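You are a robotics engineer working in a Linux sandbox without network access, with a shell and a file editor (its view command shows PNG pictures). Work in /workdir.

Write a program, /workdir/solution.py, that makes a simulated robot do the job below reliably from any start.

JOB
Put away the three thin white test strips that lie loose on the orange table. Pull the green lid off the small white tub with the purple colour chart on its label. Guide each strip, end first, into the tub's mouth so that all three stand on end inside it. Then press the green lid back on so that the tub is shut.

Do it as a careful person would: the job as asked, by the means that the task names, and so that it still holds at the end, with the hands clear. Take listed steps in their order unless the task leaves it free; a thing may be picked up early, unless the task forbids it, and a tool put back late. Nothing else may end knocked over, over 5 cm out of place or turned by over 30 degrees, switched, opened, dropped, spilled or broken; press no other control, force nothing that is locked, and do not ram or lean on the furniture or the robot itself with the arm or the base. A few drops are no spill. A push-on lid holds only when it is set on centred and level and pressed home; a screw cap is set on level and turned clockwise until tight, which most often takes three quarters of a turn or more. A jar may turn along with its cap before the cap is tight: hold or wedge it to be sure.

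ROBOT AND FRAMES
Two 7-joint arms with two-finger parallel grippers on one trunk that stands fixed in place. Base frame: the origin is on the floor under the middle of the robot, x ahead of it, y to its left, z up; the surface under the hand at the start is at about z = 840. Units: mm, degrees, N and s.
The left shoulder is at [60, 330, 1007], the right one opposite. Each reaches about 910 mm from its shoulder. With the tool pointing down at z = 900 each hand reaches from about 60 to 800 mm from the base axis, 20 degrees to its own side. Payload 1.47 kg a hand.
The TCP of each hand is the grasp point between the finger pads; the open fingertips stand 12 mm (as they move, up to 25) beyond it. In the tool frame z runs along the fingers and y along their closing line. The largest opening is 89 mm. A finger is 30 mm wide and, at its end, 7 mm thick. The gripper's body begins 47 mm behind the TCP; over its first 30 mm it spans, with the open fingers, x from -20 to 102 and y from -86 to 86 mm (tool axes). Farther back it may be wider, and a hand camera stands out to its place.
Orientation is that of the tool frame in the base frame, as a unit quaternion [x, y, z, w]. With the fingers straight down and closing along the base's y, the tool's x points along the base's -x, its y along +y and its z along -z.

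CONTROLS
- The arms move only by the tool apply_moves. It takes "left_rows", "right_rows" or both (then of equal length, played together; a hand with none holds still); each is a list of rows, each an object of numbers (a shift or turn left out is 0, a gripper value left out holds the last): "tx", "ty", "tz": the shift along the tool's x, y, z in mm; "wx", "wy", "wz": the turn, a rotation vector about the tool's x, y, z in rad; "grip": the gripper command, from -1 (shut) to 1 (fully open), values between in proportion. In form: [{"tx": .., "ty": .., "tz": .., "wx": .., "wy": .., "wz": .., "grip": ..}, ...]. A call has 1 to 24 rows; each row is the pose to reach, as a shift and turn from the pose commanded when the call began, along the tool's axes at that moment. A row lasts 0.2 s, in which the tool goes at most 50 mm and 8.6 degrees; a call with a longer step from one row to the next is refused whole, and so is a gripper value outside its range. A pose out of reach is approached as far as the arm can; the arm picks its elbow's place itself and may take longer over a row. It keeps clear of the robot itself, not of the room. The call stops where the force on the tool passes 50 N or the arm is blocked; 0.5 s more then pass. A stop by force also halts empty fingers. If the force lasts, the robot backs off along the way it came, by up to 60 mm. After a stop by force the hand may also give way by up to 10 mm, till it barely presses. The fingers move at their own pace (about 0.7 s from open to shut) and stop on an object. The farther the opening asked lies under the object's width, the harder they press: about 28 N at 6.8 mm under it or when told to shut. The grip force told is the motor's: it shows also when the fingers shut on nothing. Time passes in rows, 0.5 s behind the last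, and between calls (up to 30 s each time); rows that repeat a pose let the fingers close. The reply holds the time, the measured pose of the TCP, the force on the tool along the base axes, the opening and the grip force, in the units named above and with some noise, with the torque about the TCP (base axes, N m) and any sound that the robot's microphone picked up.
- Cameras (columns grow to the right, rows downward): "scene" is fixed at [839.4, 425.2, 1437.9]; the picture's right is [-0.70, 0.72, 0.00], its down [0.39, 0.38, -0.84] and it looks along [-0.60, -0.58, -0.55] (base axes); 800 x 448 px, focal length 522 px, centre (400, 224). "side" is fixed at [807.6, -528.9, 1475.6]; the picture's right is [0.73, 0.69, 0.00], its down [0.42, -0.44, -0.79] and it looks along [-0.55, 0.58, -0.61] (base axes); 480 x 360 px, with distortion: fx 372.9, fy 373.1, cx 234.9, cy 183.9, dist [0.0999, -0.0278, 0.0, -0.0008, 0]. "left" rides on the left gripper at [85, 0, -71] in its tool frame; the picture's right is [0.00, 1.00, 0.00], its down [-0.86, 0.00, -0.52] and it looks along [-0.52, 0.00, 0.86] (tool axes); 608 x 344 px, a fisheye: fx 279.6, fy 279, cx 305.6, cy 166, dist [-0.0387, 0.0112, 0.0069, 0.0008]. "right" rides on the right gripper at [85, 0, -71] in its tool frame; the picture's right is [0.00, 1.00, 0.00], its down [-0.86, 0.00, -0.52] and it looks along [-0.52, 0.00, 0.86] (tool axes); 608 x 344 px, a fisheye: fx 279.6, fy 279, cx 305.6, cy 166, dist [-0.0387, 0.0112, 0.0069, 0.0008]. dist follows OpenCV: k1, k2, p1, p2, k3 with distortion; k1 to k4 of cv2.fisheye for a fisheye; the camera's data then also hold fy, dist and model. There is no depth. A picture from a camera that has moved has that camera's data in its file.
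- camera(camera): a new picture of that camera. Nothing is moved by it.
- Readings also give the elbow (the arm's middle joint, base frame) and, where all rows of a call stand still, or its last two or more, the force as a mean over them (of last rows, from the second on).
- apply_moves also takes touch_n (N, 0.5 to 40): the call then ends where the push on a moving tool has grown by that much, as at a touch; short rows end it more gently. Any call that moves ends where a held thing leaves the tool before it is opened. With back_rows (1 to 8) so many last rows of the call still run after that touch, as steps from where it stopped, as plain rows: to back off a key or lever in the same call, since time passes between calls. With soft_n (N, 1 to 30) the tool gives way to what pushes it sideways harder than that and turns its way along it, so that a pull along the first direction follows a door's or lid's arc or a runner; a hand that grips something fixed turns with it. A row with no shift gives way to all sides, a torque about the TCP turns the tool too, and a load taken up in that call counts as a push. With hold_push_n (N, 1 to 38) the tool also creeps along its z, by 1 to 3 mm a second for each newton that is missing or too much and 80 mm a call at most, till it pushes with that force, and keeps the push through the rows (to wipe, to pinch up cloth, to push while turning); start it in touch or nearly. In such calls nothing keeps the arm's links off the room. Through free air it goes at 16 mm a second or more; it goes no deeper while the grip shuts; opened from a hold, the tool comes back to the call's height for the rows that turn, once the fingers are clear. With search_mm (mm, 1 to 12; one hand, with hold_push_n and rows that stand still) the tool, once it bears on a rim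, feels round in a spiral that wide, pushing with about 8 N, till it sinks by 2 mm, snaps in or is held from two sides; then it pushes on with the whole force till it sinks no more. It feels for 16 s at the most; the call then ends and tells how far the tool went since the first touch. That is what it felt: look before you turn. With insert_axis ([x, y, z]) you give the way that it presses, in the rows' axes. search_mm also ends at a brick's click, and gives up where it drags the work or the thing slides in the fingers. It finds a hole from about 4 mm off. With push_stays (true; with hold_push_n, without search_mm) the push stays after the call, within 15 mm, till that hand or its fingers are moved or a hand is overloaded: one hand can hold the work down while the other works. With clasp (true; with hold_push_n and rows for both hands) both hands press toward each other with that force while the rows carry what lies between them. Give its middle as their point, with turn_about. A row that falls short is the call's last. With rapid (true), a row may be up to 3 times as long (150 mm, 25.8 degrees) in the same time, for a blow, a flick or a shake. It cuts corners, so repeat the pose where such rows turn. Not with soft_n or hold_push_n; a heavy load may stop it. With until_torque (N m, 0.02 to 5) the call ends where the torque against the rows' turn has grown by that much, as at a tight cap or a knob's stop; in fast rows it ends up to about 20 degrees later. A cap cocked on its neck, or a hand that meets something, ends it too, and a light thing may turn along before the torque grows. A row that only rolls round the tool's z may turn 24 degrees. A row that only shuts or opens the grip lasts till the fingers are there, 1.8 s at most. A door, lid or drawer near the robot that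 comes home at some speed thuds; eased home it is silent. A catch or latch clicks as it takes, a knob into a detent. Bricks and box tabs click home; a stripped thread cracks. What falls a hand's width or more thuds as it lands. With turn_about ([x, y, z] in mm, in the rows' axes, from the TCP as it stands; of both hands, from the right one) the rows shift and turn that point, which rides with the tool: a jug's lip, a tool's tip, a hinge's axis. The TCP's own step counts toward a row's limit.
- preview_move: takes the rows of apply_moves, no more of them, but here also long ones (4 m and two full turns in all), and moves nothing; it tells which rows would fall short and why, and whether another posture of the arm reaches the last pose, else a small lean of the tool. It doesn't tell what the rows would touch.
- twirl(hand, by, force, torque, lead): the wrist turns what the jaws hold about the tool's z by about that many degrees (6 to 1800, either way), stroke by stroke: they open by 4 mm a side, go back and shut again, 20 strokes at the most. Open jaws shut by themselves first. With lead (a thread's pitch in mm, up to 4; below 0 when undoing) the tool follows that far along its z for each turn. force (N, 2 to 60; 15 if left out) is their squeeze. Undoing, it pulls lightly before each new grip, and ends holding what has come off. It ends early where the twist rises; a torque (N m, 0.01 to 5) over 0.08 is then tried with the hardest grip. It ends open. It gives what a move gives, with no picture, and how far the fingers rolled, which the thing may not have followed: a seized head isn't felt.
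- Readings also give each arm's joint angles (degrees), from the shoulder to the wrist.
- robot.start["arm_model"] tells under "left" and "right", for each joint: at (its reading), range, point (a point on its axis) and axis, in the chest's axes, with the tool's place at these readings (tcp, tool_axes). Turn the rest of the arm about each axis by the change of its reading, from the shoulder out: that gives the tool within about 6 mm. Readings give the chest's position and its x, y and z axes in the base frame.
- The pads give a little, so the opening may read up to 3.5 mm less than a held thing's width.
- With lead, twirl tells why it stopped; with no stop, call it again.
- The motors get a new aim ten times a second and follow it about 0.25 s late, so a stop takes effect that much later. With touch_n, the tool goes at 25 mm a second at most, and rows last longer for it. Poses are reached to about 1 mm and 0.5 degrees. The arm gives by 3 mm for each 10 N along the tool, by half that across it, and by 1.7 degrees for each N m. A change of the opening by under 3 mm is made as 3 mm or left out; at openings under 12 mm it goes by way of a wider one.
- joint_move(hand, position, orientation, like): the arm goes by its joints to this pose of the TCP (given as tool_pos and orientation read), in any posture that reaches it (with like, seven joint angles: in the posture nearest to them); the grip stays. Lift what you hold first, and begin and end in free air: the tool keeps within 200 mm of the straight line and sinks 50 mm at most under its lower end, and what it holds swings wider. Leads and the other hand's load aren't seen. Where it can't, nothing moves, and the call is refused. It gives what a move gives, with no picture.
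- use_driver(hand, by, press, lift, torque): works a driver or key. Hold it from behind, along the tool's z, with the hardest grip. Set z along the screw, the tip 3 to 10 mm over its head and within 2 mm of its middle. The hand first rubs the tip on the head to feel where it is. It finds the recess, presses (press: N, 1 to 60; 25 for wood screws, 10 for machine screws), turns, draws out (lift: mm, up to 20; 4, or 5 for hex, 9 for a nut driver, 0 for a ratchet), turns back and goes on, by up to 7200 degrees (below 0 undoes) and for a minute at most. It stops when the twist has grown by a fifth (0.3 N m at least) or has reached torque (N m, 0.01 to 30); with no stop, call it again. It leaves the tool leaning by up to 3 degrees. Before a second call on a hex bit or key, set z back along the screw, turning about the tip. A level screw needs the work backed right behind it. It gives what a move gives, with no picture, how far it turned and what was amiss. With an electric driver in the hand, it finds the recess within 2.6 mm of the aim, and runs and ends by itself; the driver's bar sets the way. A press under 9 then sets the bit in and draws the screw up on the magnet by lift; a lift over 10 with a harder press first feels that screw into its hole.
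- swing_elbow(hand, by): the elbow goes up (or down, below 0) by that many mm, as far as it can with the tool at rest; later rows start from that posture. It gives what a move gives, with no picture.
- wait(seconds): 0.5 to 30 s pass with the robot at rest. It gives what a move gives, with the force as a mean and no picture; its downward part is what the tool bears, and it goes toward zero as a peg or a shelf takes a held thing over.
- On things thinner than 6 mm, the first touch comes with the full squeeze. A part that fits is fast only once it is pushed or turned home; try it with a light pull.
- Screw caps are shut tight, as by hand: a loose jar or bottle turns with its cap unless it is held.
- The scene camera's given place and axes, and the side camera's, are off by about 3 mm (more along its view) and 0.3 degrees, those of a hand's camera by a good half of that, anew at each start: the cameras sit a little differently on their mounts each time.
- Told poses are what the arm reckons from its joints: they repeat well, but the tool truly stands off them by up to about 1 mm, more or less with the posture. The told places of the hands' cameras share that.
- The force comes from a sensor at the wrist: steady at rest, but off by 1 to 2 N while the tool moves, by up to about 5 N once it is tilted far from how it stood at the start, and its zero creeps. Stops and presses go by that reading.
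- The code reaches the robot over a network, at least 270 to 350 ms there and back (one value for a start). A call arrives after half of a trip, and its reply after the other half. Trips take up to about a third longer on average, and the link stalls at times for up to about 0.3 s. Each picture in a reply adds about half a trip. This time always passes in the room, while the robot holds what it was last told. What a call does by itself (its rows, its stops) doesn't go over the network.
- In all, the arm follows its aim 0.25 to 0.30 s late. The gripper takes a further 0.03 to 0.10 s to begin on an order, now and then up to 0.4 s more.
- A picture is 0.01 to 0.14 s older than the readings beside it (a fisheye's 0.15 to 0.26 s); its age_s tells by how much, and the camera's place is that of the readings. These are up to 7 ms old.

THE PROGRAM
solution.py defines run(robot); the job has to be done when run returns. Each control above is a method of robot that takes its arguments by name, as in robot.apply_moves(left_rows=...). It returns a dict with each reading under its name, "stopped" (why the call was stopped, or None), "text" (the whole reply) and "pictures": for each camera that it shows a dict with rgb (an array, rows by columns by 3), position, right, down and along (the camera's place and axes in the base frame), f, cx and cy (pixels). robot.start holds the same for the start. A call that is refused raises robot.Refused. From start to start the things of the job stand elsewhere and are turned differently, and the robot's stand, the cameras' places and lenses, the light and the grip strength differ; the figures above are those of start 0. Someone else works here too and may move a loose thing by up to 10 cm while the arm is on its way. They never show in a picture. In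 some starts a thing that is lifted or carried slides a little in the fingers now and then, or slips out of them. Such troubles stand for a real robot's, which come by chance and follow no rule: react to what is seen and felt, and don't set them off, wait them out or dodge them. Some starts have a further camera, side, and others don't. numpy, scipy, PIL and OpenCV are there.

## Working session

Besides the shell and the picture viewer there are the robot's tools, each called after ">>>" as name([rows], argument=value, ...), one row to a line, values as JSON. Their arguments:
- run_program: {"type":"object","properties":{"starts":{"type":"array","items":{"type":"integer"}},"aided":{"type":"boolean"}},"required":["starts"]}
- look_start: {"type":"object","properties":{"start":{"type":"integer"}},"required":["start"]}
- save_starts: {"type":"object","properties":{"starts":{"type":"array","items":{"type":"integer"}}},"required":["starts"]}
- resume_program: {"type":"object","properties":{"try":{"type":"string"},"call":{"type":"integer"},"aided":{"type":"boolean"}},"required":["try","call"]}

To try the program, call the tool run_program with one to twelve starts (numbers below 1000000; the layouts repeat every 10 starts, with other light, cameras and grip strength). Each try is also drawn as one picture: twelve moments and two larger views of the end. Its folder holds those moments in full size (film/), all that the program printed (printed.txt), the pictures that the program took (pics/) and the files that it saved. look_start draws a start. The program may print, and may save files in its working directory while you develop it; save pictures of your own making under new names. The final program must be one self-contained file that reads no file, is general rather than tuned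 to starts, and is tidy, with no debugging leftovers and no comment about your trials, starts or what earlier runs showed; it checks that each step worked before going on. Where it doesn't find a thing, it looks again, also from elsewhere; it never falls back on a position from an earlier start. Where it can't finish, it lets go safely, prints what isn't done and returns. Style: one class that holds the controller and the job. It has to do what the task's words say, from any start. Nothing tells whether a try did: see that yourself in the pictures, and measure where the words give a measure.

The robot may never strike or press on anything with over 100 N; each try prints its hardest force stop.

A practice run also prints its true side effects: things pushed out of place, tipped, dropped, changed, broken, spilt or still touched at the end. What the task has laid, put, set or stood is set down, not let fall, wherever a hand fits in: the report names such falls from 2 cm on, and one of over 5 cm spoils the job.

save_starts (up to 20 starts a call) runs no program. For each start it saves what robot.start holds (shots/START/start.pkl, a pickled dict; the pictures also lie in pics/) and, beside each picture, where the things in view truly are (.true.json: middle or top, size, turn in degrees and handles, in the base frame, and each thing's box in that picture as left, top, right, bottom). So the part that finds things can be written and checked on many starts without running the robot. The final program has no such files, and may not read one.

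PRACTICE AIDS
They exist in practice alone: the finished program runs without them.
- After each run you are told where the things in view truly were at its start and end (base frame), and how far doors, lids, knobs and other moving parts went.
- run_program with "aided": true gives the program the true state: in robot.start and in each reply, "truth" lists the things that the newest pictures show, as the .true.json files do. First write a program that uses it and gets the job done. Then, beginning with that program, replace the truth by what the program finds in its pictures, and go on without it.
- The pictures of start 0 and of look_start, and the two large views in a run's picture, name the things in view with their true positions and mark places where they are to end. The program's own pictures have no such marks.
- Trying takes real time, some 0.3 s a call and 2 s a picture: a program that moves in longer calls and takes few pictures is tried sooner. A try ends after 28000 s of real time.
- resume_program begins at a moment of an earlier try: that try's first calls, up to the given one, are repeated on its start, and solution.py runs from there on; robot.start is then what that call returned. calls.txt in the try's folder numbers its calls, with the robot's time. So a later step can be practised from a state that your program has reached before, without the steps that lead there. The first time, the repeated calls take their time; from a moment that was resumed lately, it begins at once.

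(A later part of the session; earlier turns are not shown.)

>>> run_program(starts=[70,71,72,73,74,75,76,77,78,79])

```text
start 70: the program ran to its end; ended at 539 s after 234 calls; force stops 0; side effects: none; picture: runs/038_start70/film.png
truly, at the start (base frame, mm): chlorine strip tub middle [432.0, 51.0, 884.0], turned -18.0 degrees; chlorine test strip middle [464.0, 123.0, 842.0], turned -10.0 degrees; chlorine test strip middle [484.0, -117.0, 842.0], turned 170.0 degrees; chlorine test strip middle [504.0, -227.0, 842.0], turned -10.0 degrees; chlorine strip tub lid middle [432.0, 51.0, 924.0], turned -18.0 degrees; scrubbing brush middle [650.0, 283.0, 882.0], turned -86.0 degrees
truly, at the end (base frame, mm): chlorine strip tub middle [434.0, 49.0, 884.0], turned -18.0 degrees; chlorine test strip middle [436.0, 43.0, 880.0], turned -17.0 degrees; chlorine test strip middle [435.0, 52.0, 879.0], turned 0.0 degrees; chlorine test strip middle [442.0, 50.0, 881.0], turned -172.0 degrees; biofilm spray trigger middle [660.0, -523.0, 1065.0], turned to -0.0 degrees (shut 0.0, open 20.0); chlorine strip tub lid middle [434.0, 49.0, 924.0], turned -17.0 degrees
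truly, parts that move: biofilm spray trigger turns from 0 (shut) to 20 (open) degrees: -0 at the start, -0 to -0 on the way, -0 at the end; power key slides from 0 (shut) to 2 (open) mm: -0 at the start, -0 to -0 on the way, -0 at the end; zero key slides from 0 (shut) to 2 (open) mm: -0 at the start, -0 to -0 on the way, -0 at the end; read key slides from 0 (shut) to 2 (open) mm: -0 at the start, -0 to -0 on the way, -0 at the end; meter hood turns from 0 (shut) to 105 (open) degrees: -0 at the start, -0 to -0 on the way, -0 at the end
Setback: something slipped from the left hand.
Setback: something slipped from the right hand.
Done: the strips stand in the tub and it is shut.

start 71: the program ran to its end; ended at 355 s after 166 calls; force stops 0; side effects: none; picture: runs/038_start71/film.png
truly, at the start (base frame, mm): chlorine strip tub middle [377.0, 143.0, 884.0], turned 14.0 degrees; chlorine test strip middle [464.0, 173.0, 842.0], turned -10.0 degrees; chlorine test strip middle [484.0, -67.0, 842.0], turned 170.0 degrees; chlorine test strip middle [504.0, -177.0, 842.0], turned -10.0 degrees; chlorine strip tub lid middle [377.0, 143.0, 924.0], turned 14.0 degrees; lab beaker middle [660.0, -160.0, 887.0], turned -90.0 degrees
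truly, at the end (base frame, mm): chlorine strip tub middle [377.0, 142.0, 884.0], turned 14.0 degrees; chlorine test strip middle [377.0, 144.0, 878.0], turned 101.0 degrees; chlorine test strip middle [375.0, 143.0, 878.0], turned -48.0 degrees; chlorine test strip middle [379.0, 139.0, 878.0], turned 100.0 degrees; chlorine strip tub lid middle [378.0, 142.0, 924.0], turned 15.0 degrees; biofilm spray trigger middle [660.0, -473.0, 1065.0], turned to -0.0 degrees (shut 0.0, open 20.0); biofilm spray middle [660.0, -510.0, 975.0], turned -90.0 degrees
truly, parts that move: biofilm spray trigger turns from 0 (shut) to 20 (open) degrees: -0 at the start, -0 to -0 on the way, -0 at the end; power key slides from 0 (shut) to 2 (open) mm: -0 at the start, -0 to -0 on the way, -0 at the end; zero key slides from 0 (shut) to 2 (open) mm: -0 at the start, -0 to -0 on the way, -0 at the end; read key slides from 0 (shut) to 2 (open) mm: -0 at the start, -0 to -0 on the way, -0 at the end; meter hood turns from 0 (shut) to 105 (open) degrees: -0 at the start, -0 to -0 on the way, -0 at the end
Done: the strips stand in the tub and it is shut.

start 72: the program ran to its end; ended at 414 s after 187 calls; force stops 0; side effects: none; picture: runs/038_start72/film.png
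truly, at the start (base frame, mm): chlorine strip tub middle [562.0, 255.0, 884.0], turned 66.0 degrees; chlorine test strip middle [464.0, 223.0, 842.0], turned -10.0 degrees; chlorine test strip middle [484.0, -17.0, 842.0], turned 170.0 degrees; chlorine test strip middle [504.0, -127.0, 842.0], turned -10.0 degrees; chlorine strip tub lid middle [562.0, 255.0, 924.0], turned 66.0 degrees
truly, at the end (base frame, mm): chlorine strip tub middle [563.0, 256.0, 884.0], turned 67.0 degrees; chlorine test strip middle [567.0, 246.0, 881.0], turned 36.0 degrees; chlorine test strip middle [572.0, 258.0, 881.0], turned 112.0 degrees; chlorine test strip middle [563.0, 256.0, 878.0], turned -111.0 degrees; biofilm spray trigger middle [660.0, -423.0, 1065.0], turned to -0.0 degrees (shut 0.0, open 20.0); chlorine strip tub lid middle [563.0, 256.0, 924.0], turned 27.0 degrees; biofilm spray middle [660.0, -460.0, 975.0], turned -90.0 degrees
truly, parts that move: biofilm spray trigger turns from 0 (shut) to 20 (open) degrees: -0 at the start, -0 to -0 on the way, -0 at the end; power key slides from 0 (shut) to 2 (open) mm: -0 at the start, -0 to -0 on the way, -0 at the end; zero key slides from 0 (shut) to 2 (open) mm: -0 at the start, -0 to -0 on the way, -0 at the end; read key slides from 0 (shut) to 2 (open) mm: -0 at the start, -0 to -0 on the way, -0 at the end; meter hood turns from 0 (shut) to 105 (open) degrees: -0 at the start, -0 to -0 on the way, -0 at the end
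Setback: something slipped from the right hand.
Done: the strips stand in the tub and it is shut.

start 73: the program ran to its end; ended at 385 s after 178 calls; force stops 0; side effects: none; picture: runs/038_start73/film.png
truly, at the start (base frame, mm): chlorine strip tub middle [423.0, 147.0, 884.0], turned -121.0 degrees; chlorine test strip middle [414.0, 223.0, 842.0], turned -10.0 degrees; chlorine test strip middle [434.0, -17.0, 842.0], turned 170.0 degrees; chlorine test strip middle [454.0, -127.0, 842.0], turned -10.0 degrees; chlorine strip tub lid middle [423.0, 147.0, 924.0], turned -121.0 degrees; lab beaker middle [610.0, -110.0, 887.0], turned -90.0 degrees; scrubbing brush middle [600.0, 383.0, 882.0], turned -86.0 degrees; sample cell middle [624.0, -6.0, 872.0], turned -90.0 degrees; sample cell middle [612.0, 32.0, 872.0], turned -90.0 degrees; sample cell middle [600.0, 70.0, 872.0], turned -90.0 degrees; grout brush middle [614.0, 198.0, 848.0], turned -90.0 degrees; biofilm spray trigger middle [610.0, -423.0, 1065.0], turned to -0.0 degrees (shut 0.0, open 20.0); power key middle [610.0, -282.0, 878.0], slid to -0.0 (shut 0.0, open 2.0)
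truly, at the end (base frame, mm): chlorine strip tub middle [425.0, 147.0, 884.0], turned -121.0 degrees; chlorine test strip middle [430.0, 148.0, 879.0], turned -16.0 degrees; chlorine test strip middle [418.0, 137.0, 881.0], turned -48.0 degrees; chlorine test strip middle [426.0, 149.0, 879.0], turned -56.0 degrees; biofilm spray trigger middle [610.0, -423.0, 1065.0], turned to -0.0 degrees (shut 0.0, open 20.0); chlorine strip tub lid middle [425.0, 147.0, 924.0], turned -122.0 degrees; biofilm spray middle [610.0, -460.0, 975.0], turned -90.0 degrees; scrubbing brush middle [600.0, 383.0, 882.0], turned -86.0 degrees; read key middle [610.0, -338.0, 878.0], slid to -0.0 (shut 0.0, open 2.0); zero key middle [610.0, -310.0, 878.0], slid to -0.0 (shut 0.0, open 2.0); power key middle [610.0, -282.0, 878.0], slid to -0.0 (shut 0.0, open 2.0)
truly, parts that move: biofilm spray trigger turns from 0 (shut) to 20 (open) degrees: -0 at the start, -0 to -0 on the way, -0 at the end; power key slides from 0 (shut) to 2 (open) mm: -0 at the start, -0 to -0 on the way, -0 at the end; read key slides from 0 (shut) to 2 (open) mm: -0 at the start, -0 to -0 on the way, -0 at the end; zero key slides from 0 (shut) to 2 (open) mm: -0 at the start, -0 to -0 on the way, -0 at the end; meter hood turns from 0 (shut) to 105 (open) degrees: -0 at the start, -0 to -0 on the way, -0 at the end
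Setback: no strip lies where one was seen.
Done: the strips stand in the tub and it is shut.

start 74: the program ran to its end; ended at 477 s after 211 calls; force stops 0; side effects: none; picture: runs/038_start74/film.png
truly, at the start (base frame, mm): chlorine strip tub middle [457.0, 150.0, 884.0], turned 166.0 degrees; chlorine test strip middle [464.0, 223.0, 842.0], turned -10.0 degrees; chlorine test strip middle [484.0, -17.0, 842.0], turned 170.0 degrees; chlorine test strip middle [504.0, -127.0, 842.0], turned -10.0 degrees; chlorine strip tub lid middle [457.0, 150.0, 924.0], turned 166.0 degrees; sample cell middle [650.0, 70.0, 872.0], turned -90.0 degrees; grout brush middle [664.0, 198.0, 848.0], turned -90.0 degrees
truly, at the end (base frame, mm): chlorine strip tub middle [456.0, 150.0, 884.0], turned 168.0 degrees; chlorine test strip middle [459.0, 147.0, 878.0], turned -29.0 degrees; biofilm spray trigger middle [660.0, -423.0, 1065.0], turned to -0.0 degrees (shut 0.0, open 20.0); chlorine strip tub lid middle [456.0, 150.0, 924.0], turned 167.0 degrees; biofilm spray middle [660.0, -460.0, 975.0], turned -90.0 degrees
truly, parts that move: biofilm spray trigger turns from 0 (shut) to 20 (open) degrees: -0 at the start, -0 to -0 on the way, -0 at the end; power key slides from 0 (shut) to 2 (open) mm: -0 at the start, -0 to -0 on the way, -0 at the end; zero key slides from 0 (shut) to 2 (open) mm: -0 at the start, -0 to -0 on the way, -0 at the end; read key slides from 0 (shut) to 2 (open) mm: -0 at the start, -0 to -0 on the way, -0 at the end; meter hood turns from 0 (shut) to 105 (open) degrees: -0 at the start, -0 to -0 on the way, -0 at the end
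Setback: no strip lies where one was seen.
Done: the strips stand in the tub and it is shut.

start 75: the program ran to its end; ended at 379 s after 167 calls; force stops 0; side effects: none; picture: runs/038_start75/film.png
truly, at the start (base frame, mm): chlorine strip tub middle [360.0, 186.0, 884.0], turned -45.0 degrees; chlorine test strip middle [464.0, 123.0, 842.0], turned -10.0 degrees; chlorine test strip middle [484.0, -117.0, 842.0], turned 170.0 degrees; chlorine test strip middle [504.0, -227.0, 842.0], turned -10.0 degrees; chlorine strip tub lid middle [360.0, 186.0, 924.0], turned -45.0 degrees; sample cell middle [650.0, -30.0, 872.0], turned -90.0 degrees; sample cell middle [662.0, -68.0, 872.0], turned -90.0 degrees; sample cell middle [674.0, -106.0, 872.0], turned -90.0 degrees; scrubbing brush middle [650.0, 283.0, 882.0], turned -86.0 degrees; lab beaker middle [660.0, -210.0, 887.0], turned -90.0 degrees
truly, at the end (base frame, mm): chlorine strip tub middle [360.0, 186.0, 884.0], turned -45.0 degrees; chlorine test strip middle [363.0, 186.0, 878.0], turned 29.0 degrees; chlorine test strip middle [362.0, 179.0, 880.0], turned -32.0 degrees; chlorine strip tub lid middle [360.0, 186.0, 924.0], turned -45.0 degrees; biofilm spray trigger middle [660.0, -523.0, 1065.0], turned to -0.0 degrees (shut 0.0, open 20.0)
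truly, parts that move: biofilm spray trigger turns from 0 (shut) to 20 (open) degrees: -0 at the start, -0 to -0 on the way, -0 at the end; power key slides from 0 (shut) to 2 (open) mm: -0 at the start, -0 to -0 on the way, -0 at the end; zero key slides from 0 (shut) to 2 (open) mm: -0 at the start, -0 to -0 on the way, -0 at the end; read key slides from 0 (shut) to 2 (open) mm: -0 at the start, -0 to -0 on the way, -0 at the end; meter hood turns from 0 (shut) to 105 (open) degrees: -0 at the start, -0 to -0 on the way, -0 at the end
Done: the strips stand in the tub and it is shut.

start 76: the program ran to its end; ended at 354 s after 165 calls; force stops 0; side effects: none; picture: runs/038_start76/film.png
truly, at the start (base frame, mm): chlorine strip tub middle [386.0, 123.0, 884.0], turned -117.0 degrees; chlorine test strip middle [464.0, 223.0, 842.0], turned -10.0 degrees; chlorine test strip middle [484.0, -17.0, 842.0], turned 170.0 degrees; chlorine test strip middle [504.0, -127.0, 842.0], turned -10.0 degrees; chlorine strip tub lid middle [386.0, 123.0, 924.0], turned -117.0 degrees; scrubbing brush middle [650.0, 383.0, 882.0], turned -86.0 degrees; grout brush middle [664.0, 198.0, 848.0], turned -90.0 degrees; lab beaker middle [660.0, -110.0, 887.0], turned -90.0 degrees; sample cell middle [650.0, 70.0, 872.0], turned -90.0 degrees; sample cell middle [662.0, 32.0, 872.0], turned -90.0 degrees
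truly, at the end (base frame, mm): chlorine strip tub middle [387.0, 121.0, 884.0], turned -117.0 degrees; chlorine test strip middle [394.0, 126.0, 880.0], turned -144.0 degrees; chlorine test strip middle [391.0, 123.0, 880.0], turned 77.0 degrees; chlorine test strip middle [390.0, 118.0, 879.0], turned 78.0 degrees; biofilm spray trigger middle [660.0, -423.0, 1065.0], turned to -0.0 degrees (shut 0.0, open 20.0); chlorine strip tub lid middle [387.0, 121.0, 924.0], turned -116.0 degrees; biofilm spray middle [660.0, -460.0, 975.0], turned -90.0 degrees
truly, parts that move: biofilm spray trigger turns from 0 (shut) to 20 (open) degrees: -0 at the start, -0 to -0 on the way, -0 at the end; power key slides from 0 (shut) to 2 (open) mm: -0 at the start, -0 to -0 on the way, -0 at the end; zero key slides from 0 (shut) to 2 (open) mm: -0 at the start, -0 to -0 on the way, -0 at the end; read key slides from 0 (shut) to 2 (open) mm: -0 at the start, -0 to -0 on the way, -0 at the end; meter hood turns from 0 (shut) to 105 (open) degrees: -0 at the start, -0 to -0 on the way, -0 at the end
Done: the strips stand in the tub and it is shut.

start 77: the program ran to its end; ended at 355 s after 168 calls; force stops 0; side effects: none; picture: runs/038_start77/film.png
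truly, at the start (base frame, mm): chlorine strip tub middle [568.0, 258.0, 884.0], turned -9.0 degrees; chlorine test strip middle [464.0, 173.0, 842.0], turned -10.0 degrees; chlorine test strip middle [484.0, -67.0, 842.0], turned 170.0 degrees; chlorine test strip middle [504.0, -177.0, 842.0], turned -10.0 degrees; sample cell middle [650.0, 20.0, 872.0], turned -90.0 degrees; chlorine strip tub lid middle [568.0, 258.0, 924.0], turned -9.0 degrees; sample cell middle [662.0, -18.0, 872.0], turned -90.0 degrees
truly, at the end (base frame, mm): chlorine strip tub middle [569.0, 258.0, 884.0], turned -9.0 degrees; chlorine test strip middle [568.0, 261.0, 878.0], turned -54.0 degrees; biofilm spray trigger middle [660.0, -473.0, 1065.0], turned to -0.0 degrees (shut 0.0, open 20.0); chlorine strip tub lid middle [570.0, 258.0, 924.0], turned -54.0 degrees; biofilm spray middle [660.0, -510.0, 975.0], turned -90.0 degrees
truly, parts that move: biofilm spray trigger turns from 0 (shut) to 20 (open) degrees: -0 at the start, -0 to -0 on the way, -0 at the end; power key slides from 0 (shut) to 2 (open) mm: -0 at the start, -0 to -0 on the way, -0 at the end; zero key slides from 0 (shut) to 2 (open) mm: -0 at the start, -0 to -0 on the way, -0 at the end; read key slides from 0 (shut) to 2 (open) mm: -0 at the start, -0 to -0 on the way, -0 at the end; meter hood turns from 0 (shut) to 105 (open) degrees: -0 at the start, -0 to -0 on the way, -0 at the end
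Done: the strips stand in the tub and it is shut.

start 78: the program ran to its end; ended at 501 s after 219 calls; force stops 0; side effects: none; picture: runs/038_start78/film.png
truly, at the start (base frame, mm): chlorine strip tub middle [613.0, 315.0, 884.0], turned 126.0 degrees; chlorine test strip middle [514.0, 223.0, 842.0], turned -10.0 degrees; chlorine test strip middle [534.0, -17.0, 842.0], turned 170.0 degrees; chlorine test strip middle [554.0, -127.0, 842.0], turned -10.0 degrees; chlorine strip tub lid middle [613.0, 315.0, 924.0], turned 126.0 degrees; lab beaker middle [710.0, -110.0, 887.0], turned -90.0 degrees; sample cell middle [712.0, 32.0, 872.0], turned -90.0 degrees; sample cell middle [724.0, -6.0, 872.0], turned -90.0 degrees; sample cell middle [700.0, 70.0, 872.0], turned -90.0 degrees
truly, at the end (base frame, mm): chlorine strip tub middle [615.0, 315.0, 884.0], turned 127.0 degrees; chlorine test strip middle [612.0, 316.0, 879.0], turned -82.0 degrees; chlorine test strip middle [615.0, 312.0, 878.0], turned 82.0 degrees; chlorine test strip middle [618.0, 312.0, 878.0], turned 118.0 degrees; chlorine strip tub lid middle [615.0, 315.0, 924.0], turned 81.0 degrees; biofilm spray trigger middle [710.0, -423.0, 1065.0], turned to -0.0 degrees (shut 0.0, open 20.0)
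truly, parts that move: biofilm spray trigger turns from 0 (shut) to 20 (open) degrees: -0 at the start, -0 to -0 on the way, -0 at the end; power key slides from 0 (shut) to 2 (open) mm: -0 at the start, -0 to -0 on the way, -0 at the end; zero key slides from 0 (shut) to 2 (open) mm: -0 at the start, -0 to -0 on the way, -0 at the end; read key slides from 0 (shut) to 2 (open) mm: -0 at the start, -0 to -0 on the way, -0 at the end; meter hood turns from 0 (shut) to 105 (open) degrees: -0 at the start, -0 to -0 on the way, -0 at the end
Setback: no strip lies where one was seen.
Setback: no strip lies where one was seen.
Done: the strips stand in the tub and it is shut.

start 79: the program ran to its end; ended at 359 s after 165 calls; force stops 0; side effects: none; picture: runs/038_start79/film.png
truly, at the start (base frame, mm): chlorine strip tub middle [495.0, 91.0, 884.0], turned 80.0 degrees; chlorine test strip middle [414.0, 173.0, 842.0], turned -10.0 degrees; chlorine test strip middle [434.0, -67.0, 842.0], turned 170.0 degrees; chlorine test strip middle [454.0, -177.0, 842.0], turned -10.0 degrees; chlorine strip tub lid middle [495.0, 91.0, 924.0], turned 80.0 degrees; lab beaker middle [610.0, -160.0, 887.0], turned -90.0 degrees; scrubbing brush middle [600.0, 333.0, 882.0], turned -86.0 degrees; grout brush middle [614.0, 148.0, 848.0], turned -90.0 degrees; sample cell middle [624.0, -56.0, 872.0], turned -90.0 degrees; sample cell middle [612.0, -18.0, 872.0], turned -90.0 degrees; sample cell middle [600.0, 20.0, 872.0], turned -90.0 degrees; biofilm spray trigger middle [610.0, -473.0, 1065.0], turned to -0.0 degrees (shut 0.0, open 20.0)
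truly, at the end (base frame, mm): chlorine strip tub middle [496.0, 90.0, 884.0], turned 80.0 degrees; chlorine test strip middle [496.0, 94.0, 878.0], turned 82.0 degrees; chlorine test strip middle [497.0, 91.0, 878.0], turned 41.0 degrees; chlorine test strip middle [498.0, 91.0, 878.0], turned 43.0 degrees; biofilm spray trigger middle [610.0, -473.0, 1065.0], turned to -0.0 degrees (shut 0.0, open 20.0); biofilm spray middle [610.0, -510.0, 975.0], turned -90.0 degrees; scrubbing brush middle [600.0, 333.0, 882.0], turned -86.0 degrees; chlorine strip tub lid middle [496.0, 90.0, 924.0], turned 80.0 degrees; zero key middle [610.0, -360.0, 878.0], slid to -0.0 (shut 0.0, open 2.0); read key middle [610.0, -388.0, 878.0], slid to -0.0 (shut 0.0, open 2.0); power key middle [610.0, -332.0, 878.0], slid to -0.0 (shut 0.0, open 2.0)
truly, parts that move: biofilm spray trigger turns from 0 (shut) to 20 (open) degrees: -0 at the start, -0 to -0 on the way, -0 at the end; zero key slides from 0 (shut) to 2 (open) mm: -0 at the start, -0 to -0 on the way, -0 at the end; read key slides from 0 (shut) to 2 (open) mm: -0 at the start, -0 to -0 on the way, -0 at the end; power key slides from 0 (shut) to 2 (open) mm: -0 at the start, -0 to -0 on the way, -0 at the end; meter hood turns from 0 (shut) to 105 (open) degrees: -0 at the start, -0 to -0 on the way, -0 at the end
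Done: the strips stand in the tub and it is shut.
```

```bash
cd /workdir && cmp solution.py final_a.py && wc solution.py && ls runs | tail -12 && for s in 70 72 74 75 77; do echo == $s; cat runs/038_start$s/printed.txt; ls runs/038_start$s; done
```

```text
 1421  8383 75651 solution.py
037_start20
037_start9
038_start70
038_start71
038_start72
038_start73
038_start74
038_start75
038_start76
038_start77
038_start78
038_start79
== 70
Setback: something slipped from the left hand.
Setback: something slipped from the right hand.
Done: the strips stand in the tub and it is shut.
calls.txt
film
film.png
pics
printed.txt
solution.py
== 72
Setback: something slipped from the right hand.
Done: the strips stand in the tub and it is shut.
calls.txt
film
film.png
pics
printed.txt
solution.py
== 74
Setback: no strip lies where one was seen.
Done: the strips stand in the tub and it is shut.
calls.txt
film
film.png
pics
printed.txt
solution.py
== 75
Done: the strips stand in the tub and it is shut.
calls.txt
film
film.png
pics
printed.txt
solution.py
== 77
Done: the strips stand in the tub and it is shut.
calls.txt
film
film.png
pics
printed.txt
solution.py
```

View /workdir/runs/038_start74/film.png

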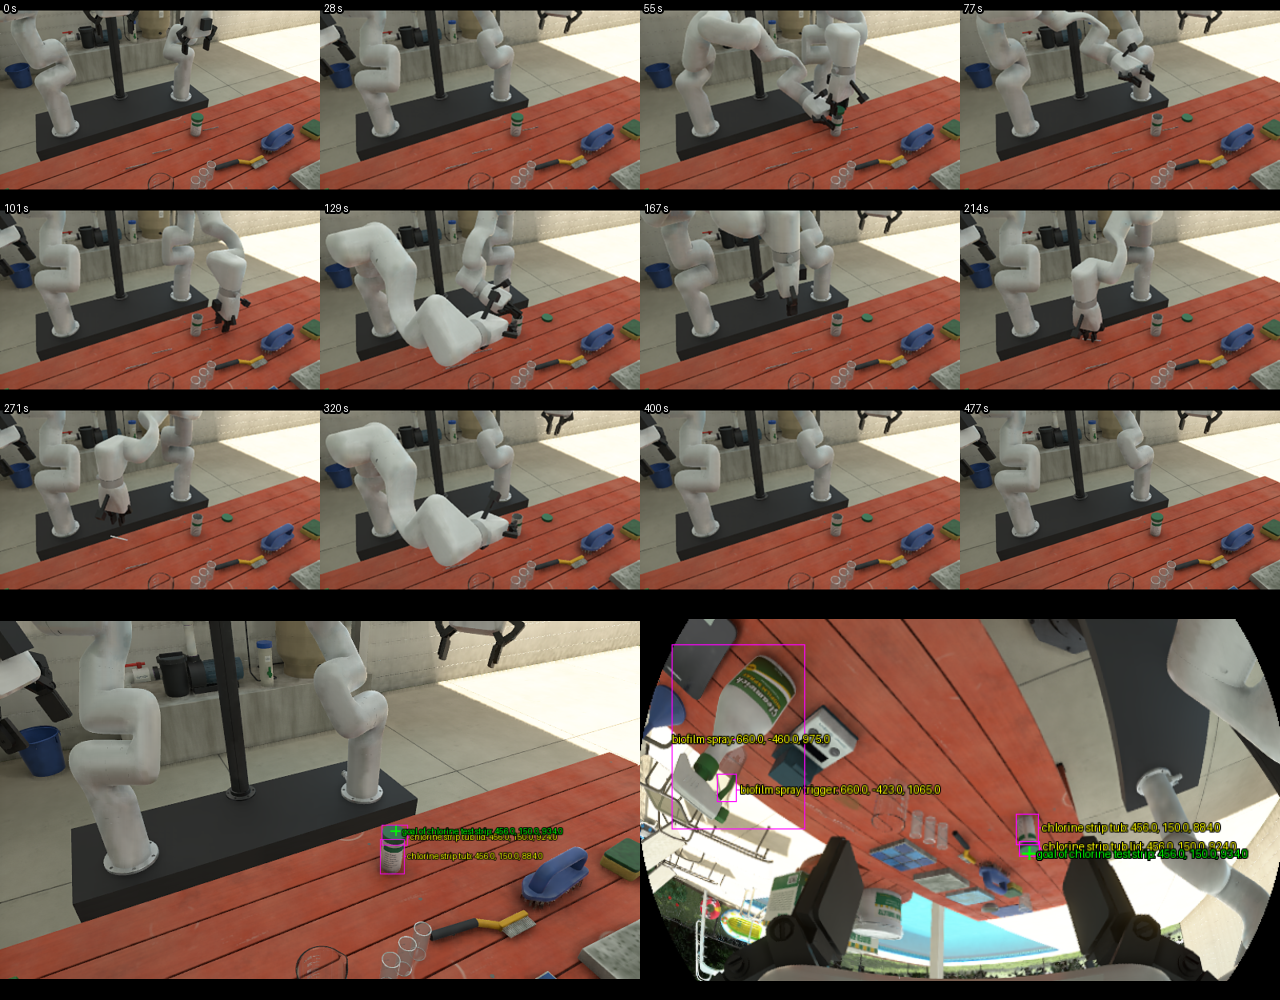

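View /workdir/runs/038_start75/film.png

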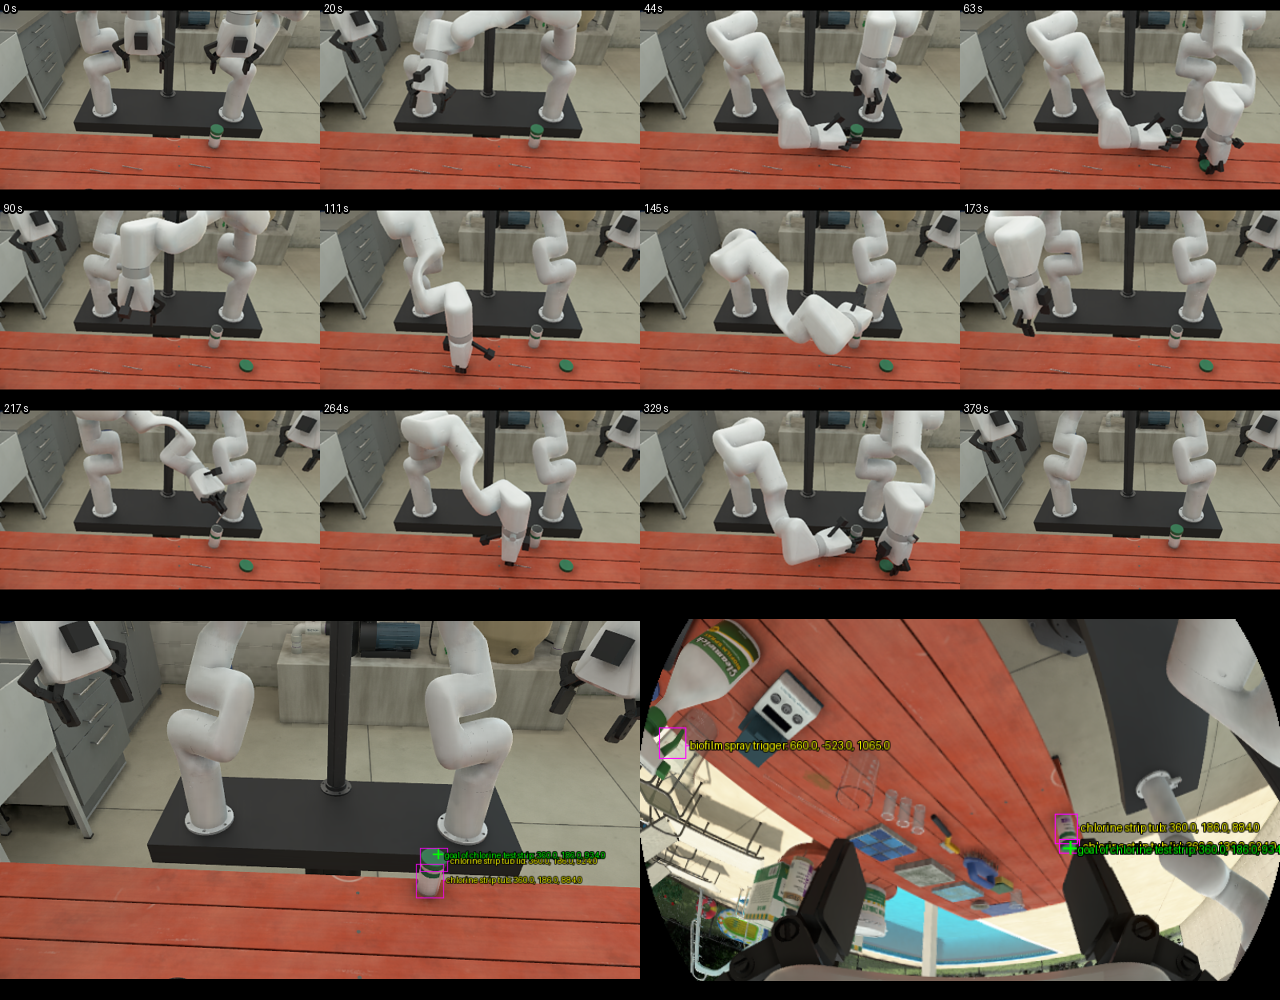

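View /workdir/runs/038_start77/film.png

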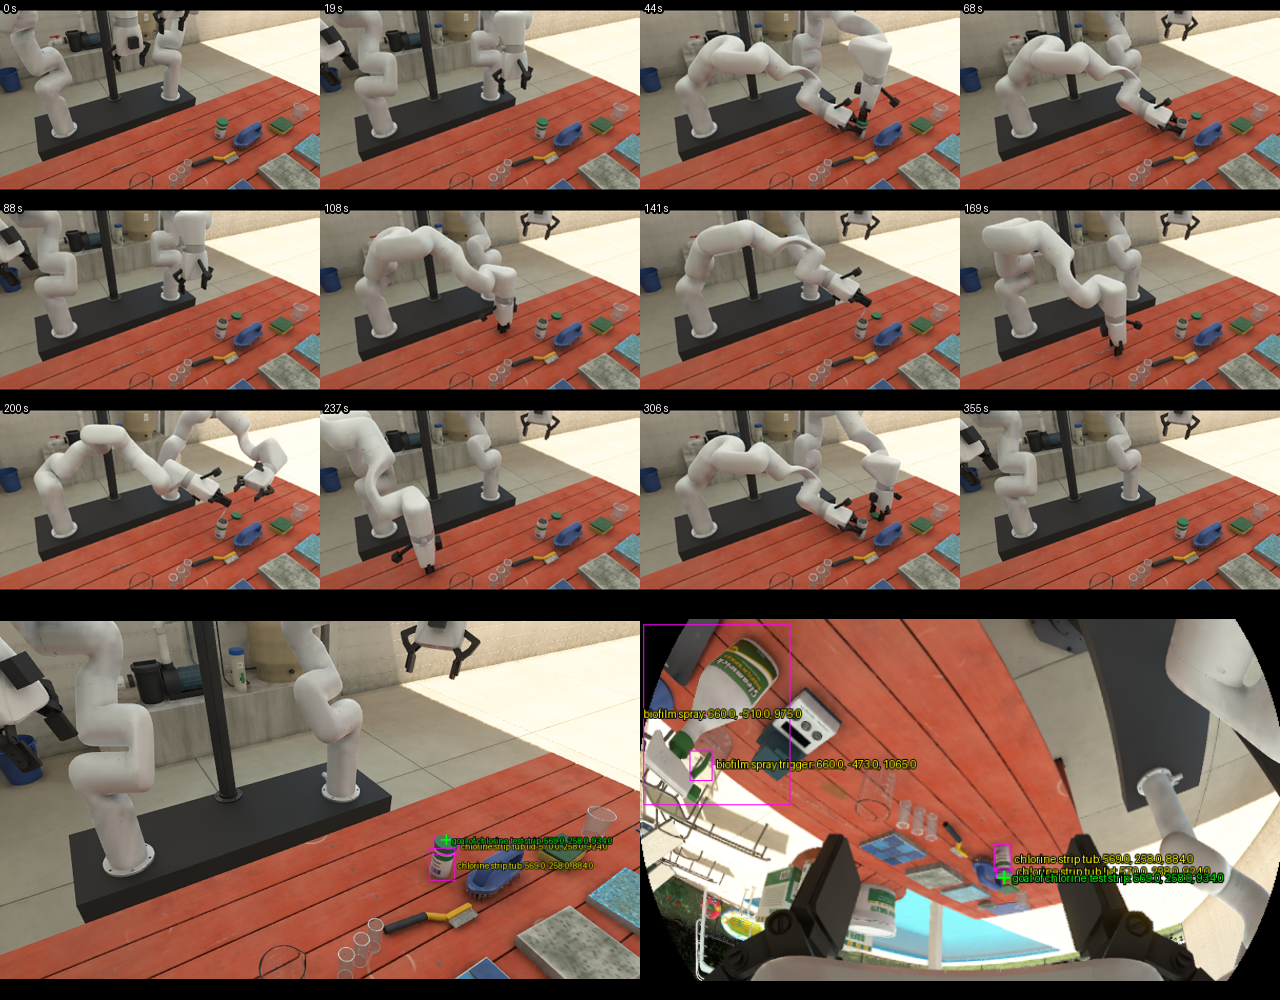

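```bash
cd /workdir && for s in 74 75 77; do echo == $s; ls runs/038_start$s/pics | grep png | tail -40 | tr '\n' ' '; echo; done; tail -50 runs/038_start75/calls.txt | cut -c1-200
```

```text
== 74
022_right.png 028_left.png 049_left.png 050_right.png 054_left.png 061_left.png 073_right.png 076_right.png 088_left.png 089_right.png 093_left.png 099_right.png 104_left.png 105_right.png 109_left.png 115_left.png 122_left.png 129_left.png 136_left.png 143_left.png 150_left.png 164_right.png 167_right.png 177_left.png 178_right.png 182_right.png 187_right.png 197_left.png 201_left.png 211_left.png 212_right.png 214_right.png 216_right.png 218_right.png 223_left.png 225_left.png 230_left.png 231_right.png 251_left.png 252_right.png 
== 75
000_scene.png 000_side.png 005_left.png 006_right.png 007_left.png 008_right.png 012_left.png 018_right.png 020_right.png 023_right.png 029_left.png 050_left.png 051_right.png 055_left.png 062_right.png 074_left.png 077_left.png 089_left.png 090_right.png 094_left.png 100_right.png 112_left.png 116_left.png 126_left.png 127_right.png 131_right.png 137_right.png 149_left.png 152_left.png 162_left.png 163_right.png 166_right.png 168_right.png 170_right.png 174_left.png 176_left.png 182_left.png 183_right.png 203_left.png 204_right.png 
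== 77
000_scene.png 000_side.png 005_left.png 006_right.png 007_left.png 008_right.png 012_left.png 017_right.png 020_right.png 022_right.png 029_left.png 049_left.png 050_right.png 054_left.png 061_right.png 074_left.png 078_left.png 089_left.png 090_right.png 093_right.png 100_right.png 111_left.png 114_left.png 125_left.png 126_right.png 129_right.png 135_right.png 147_left.png 150_left.png 160_left.png 161_right.png 164_right.png 166_right.png 168_right.png 172_left.png 174_left.png 180_left.png 181_right.png 202_left.png 203_right.png 
118 279.2 s apply_moves
119 283.7 s apply_moves
120 284.0 s camera
121 285.5 s apply_moves
122 287.8 s apply_moves
123 289.3 s apply_moves
124 294.9 s joint_move
125 296.4 s apply_moves
126 297.7 s apply_moves
127 301.2 s joint_move
128 303.1 s apply_moves
129 303.5 s camera
130 304.0 s camera
131 312.8 s joint_move
132 313.1 s camera
133 315.0 s apply_moves
134 315.3 s camera
135 317.7 s apply_moves
136 318.0 s camera
137 319.4 s apply_moves
138 321.1 s apply_moves
139 323.6 s joint_move
140 324.0 s camera
141 326.1 s apply_moves
142 326.4 s camera
143 329.3 s apply_moves
144 331.3 s apply_moves
145 333.0 s apply_moves
146 334.9 s apply_moves
147 335.2 s camera
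148 335.8 s camera
149 337.9 s apply_moves
150 343.6 s apply_moves
151 345.1 s apply_moves
152 346.4 s apply_moves
153 348.1 s apply_moves
154 352.7 s apply_moves
155 353.8 s apply_moves
156 357.4 s apply_moves
157 358.5 s apply_moves
158 360.2 s apply_moves
159 362.3 s joint_move
160 364.1 s apply_moves
161 365.8 s apply_moves
162 367.5 s apply_moves
163 370.6 s apply_moves
164 376.1 s joint_move
165 377.6 s apply_moves
166 377.9 s camera
167 378.4 s camera
```

```bash
cd /workdir && cat > /tmp/inside.py <<'EOF'
import json, numpy as np, cv2
sets={74:((456,150),['211_left','212_right','214_right','216_right','218_right','230_left','231_right']),
      75:((360,186),['162_left','163_right','166_right','168_right','170_right','182_left','183_right']),
      77:((569,258),['160_left','161_right','164_right','166_right','168_right','180_left','181_right'])}
rows=[]
for s,(xy,names) in sets.items():
    row=[]
    for n in names:
        p=f'runs/038_start{s}/pics/{n}'
        im=cv2.imread(p+'.png'); d=json.load(open(p+'.json'))
        v=np.array([xy[0],xy[1],915.])-np.array(d['position'])
        c=np.array([v@d['right'],v@d['down'],v@d['along']])
        K=np.array([[d['f'],0,d['cx']],[0,d.get('fy',d['f']),d['cy']],[0,0,1.]])
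        u=cv2.fisheye.projectPoints(c.reshape(1,1,3),np.zeros(3),np.zeros(3),K,np.array(d['dist'],float))[0].ravel()
        r=max(20,int(d['f']*36/np.linalg.norm(c)))
        crop=cv2.getRectSubPix(im,(2*r,2*r),(float(u[0]),float(u[1])))
        crop=cv2.resize(crop,(260,260),interpolation=cv2.INTER_CUBIC)
        cv2.putText(crop,f'{s} {n}',(3,14),0,0.5,(0,255,255),1)
        row.append(crop)
    rows.append(np.hstack(row))
cv2.imwrite('/tmp/inside_tub.png',np.vstack(rows))
EOF
python3 /tmp/inside.py
```

```text
(no output)
```

View /workdir/runs/038_start70/film.png

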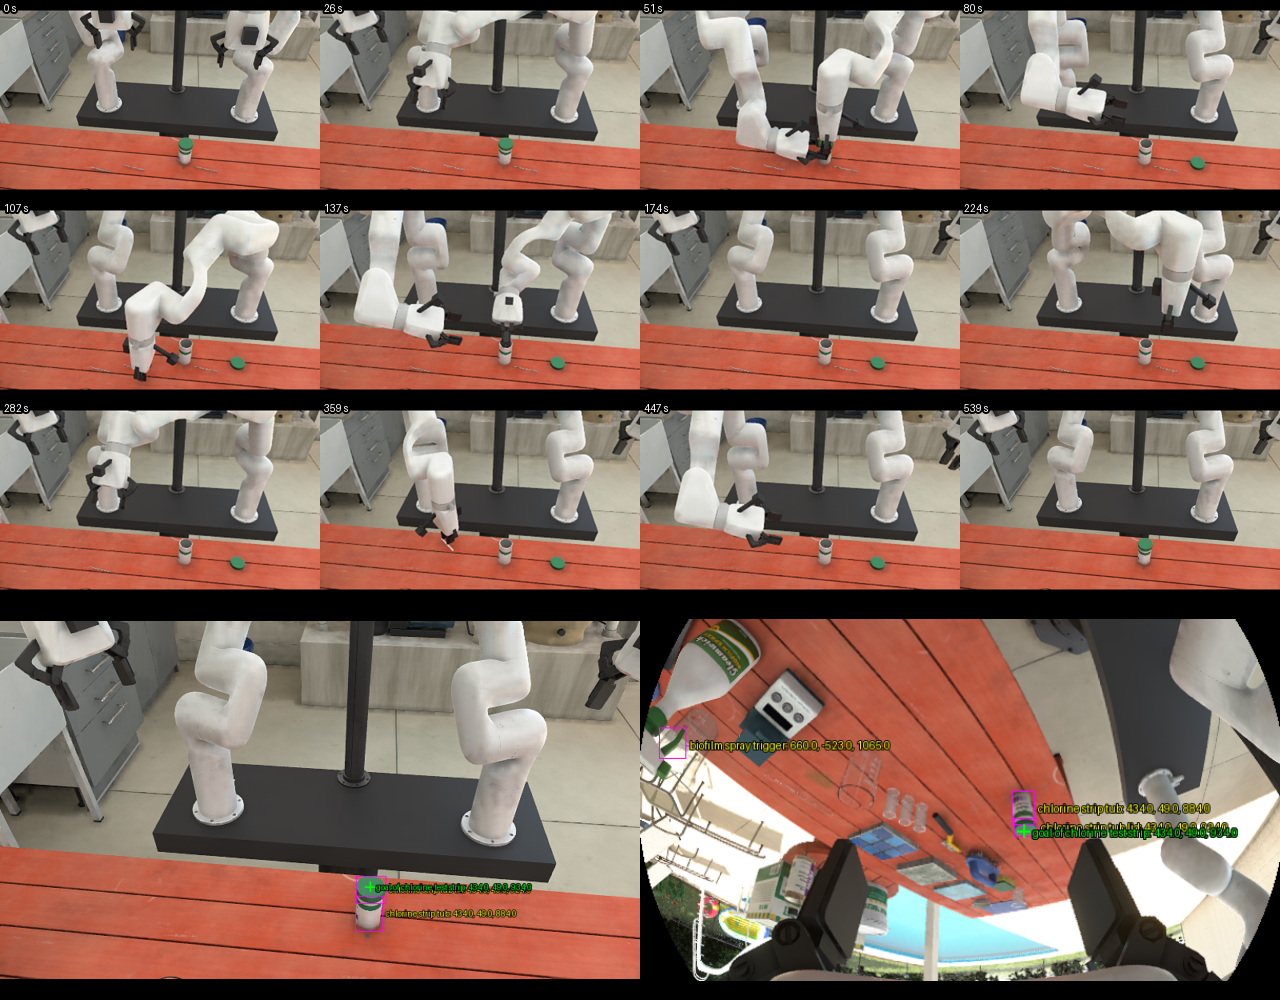

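View /workdir/runs/038_start72/film.png

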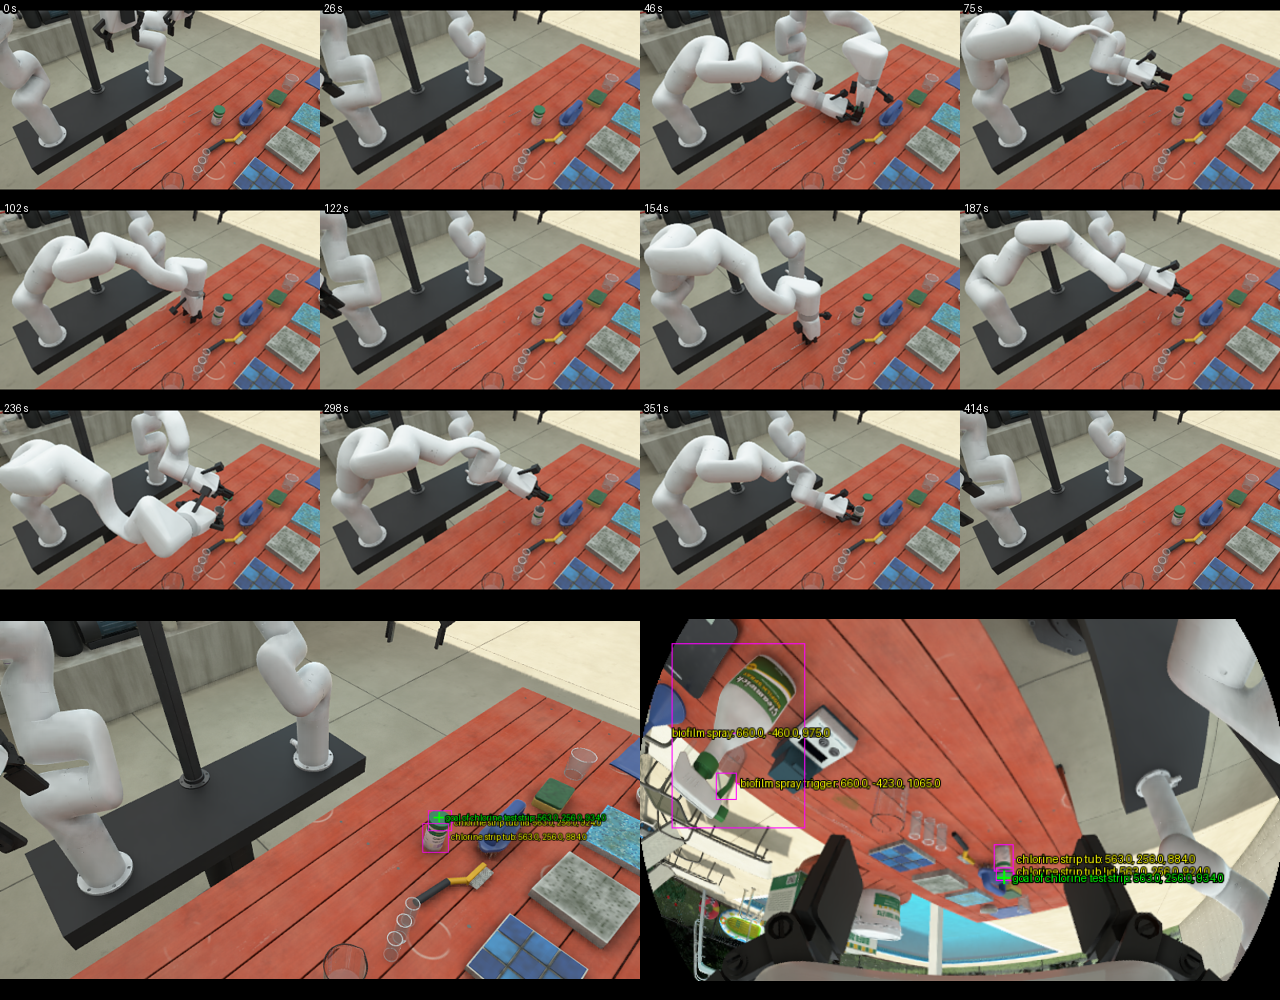

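View /tmp/inside_tub.png

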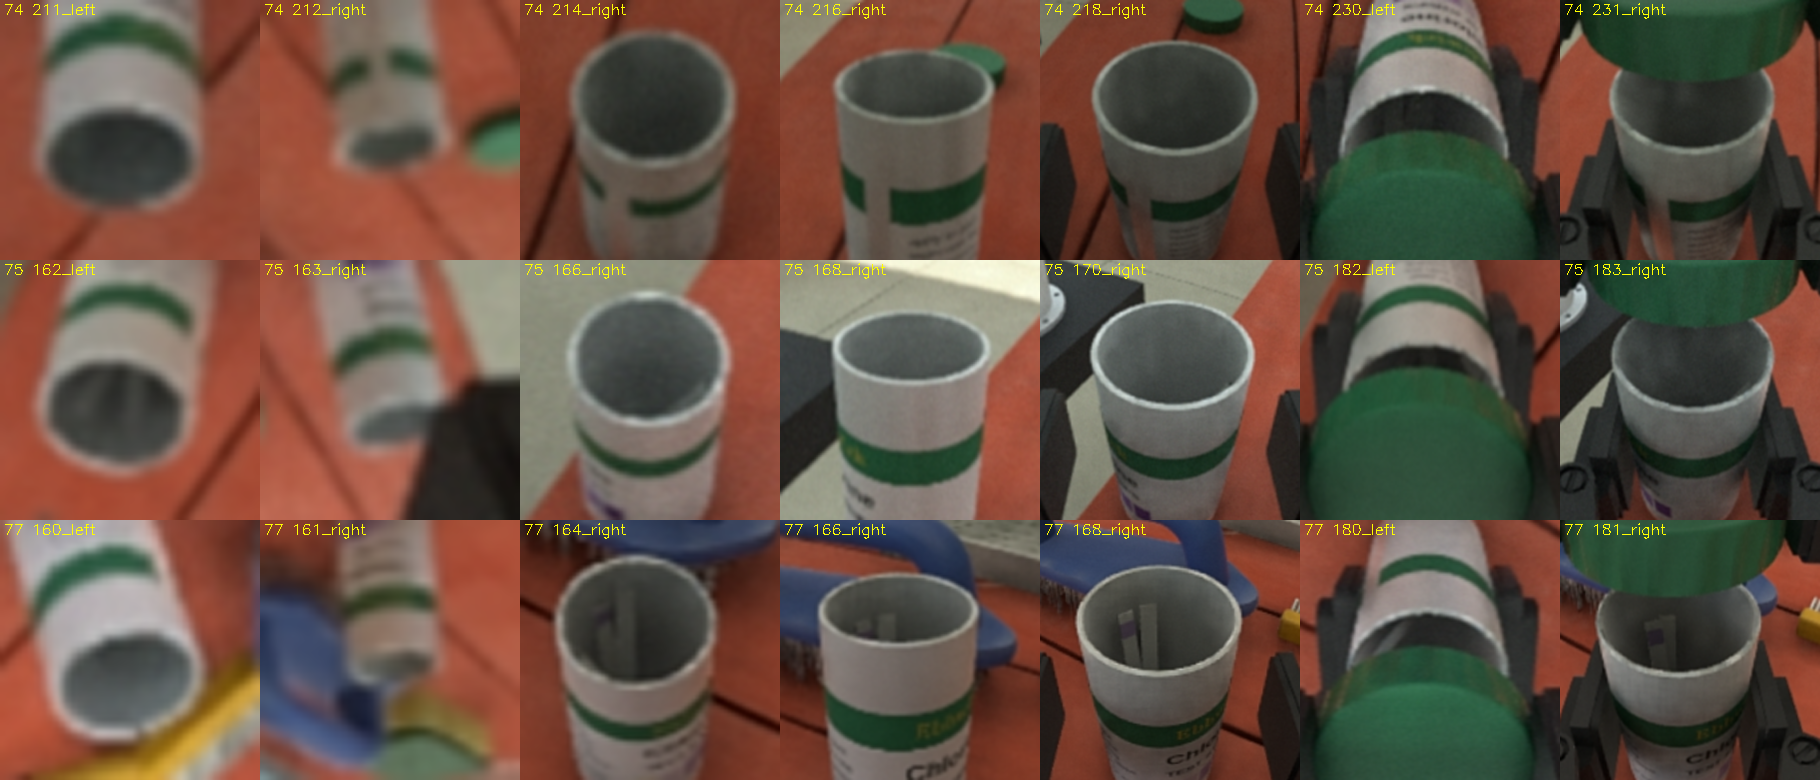

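```bash
cd /workdir && cmp solution.py runs/038_start70/solution.py && echo same_file; grep -nE "open\(|truth|imwrite|pickle|DEV|^class |^def " solution.py; grep -n "slipped" solution.py; sed -n '/def do_job\|def run(self\|def work/,$p' solution.py | head -120
```

```text
same_file
54:class StripJob:
1420:def run(robot):
8:surveyed before every step, so whatever has moved or slipped is found afresh.
355:                raise RuntimeError(f"something slipped from the {hand} hand")
    def run(self):
        """Work step by step; after a setback, take stock of the table and carry on."""
        for _ in range(MOST_STEPS):
            try:
                if self.setbacks == MOST_SETBACKS or not self.advance():
                    break
                self.setbacks = 0
            except self.troubles as trouble:
                self.setbacks += 1
                self.failed += self.begun
                print(f"Setback: {trouble}.")
        try:
            self.stand_back()
        except self.troubles as trouble:
            print(f"Not done: the hands are not clear, as {trouble}.")
        self.report()

    def report(self):
        missing = max(STRIP_COUNT - self.inside, len(self.strips))
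        if missing:
            print(f"Not done: {missing} of the strips may not be in the tub.")
        if not (self.shut and self.covered):
            print("Not done: the lid is not pressed home.")
        elif not missing:
            print("Done: the strips stand in the tub and it is shut.")


def run(robot):
    StripJob(robot).run()
```

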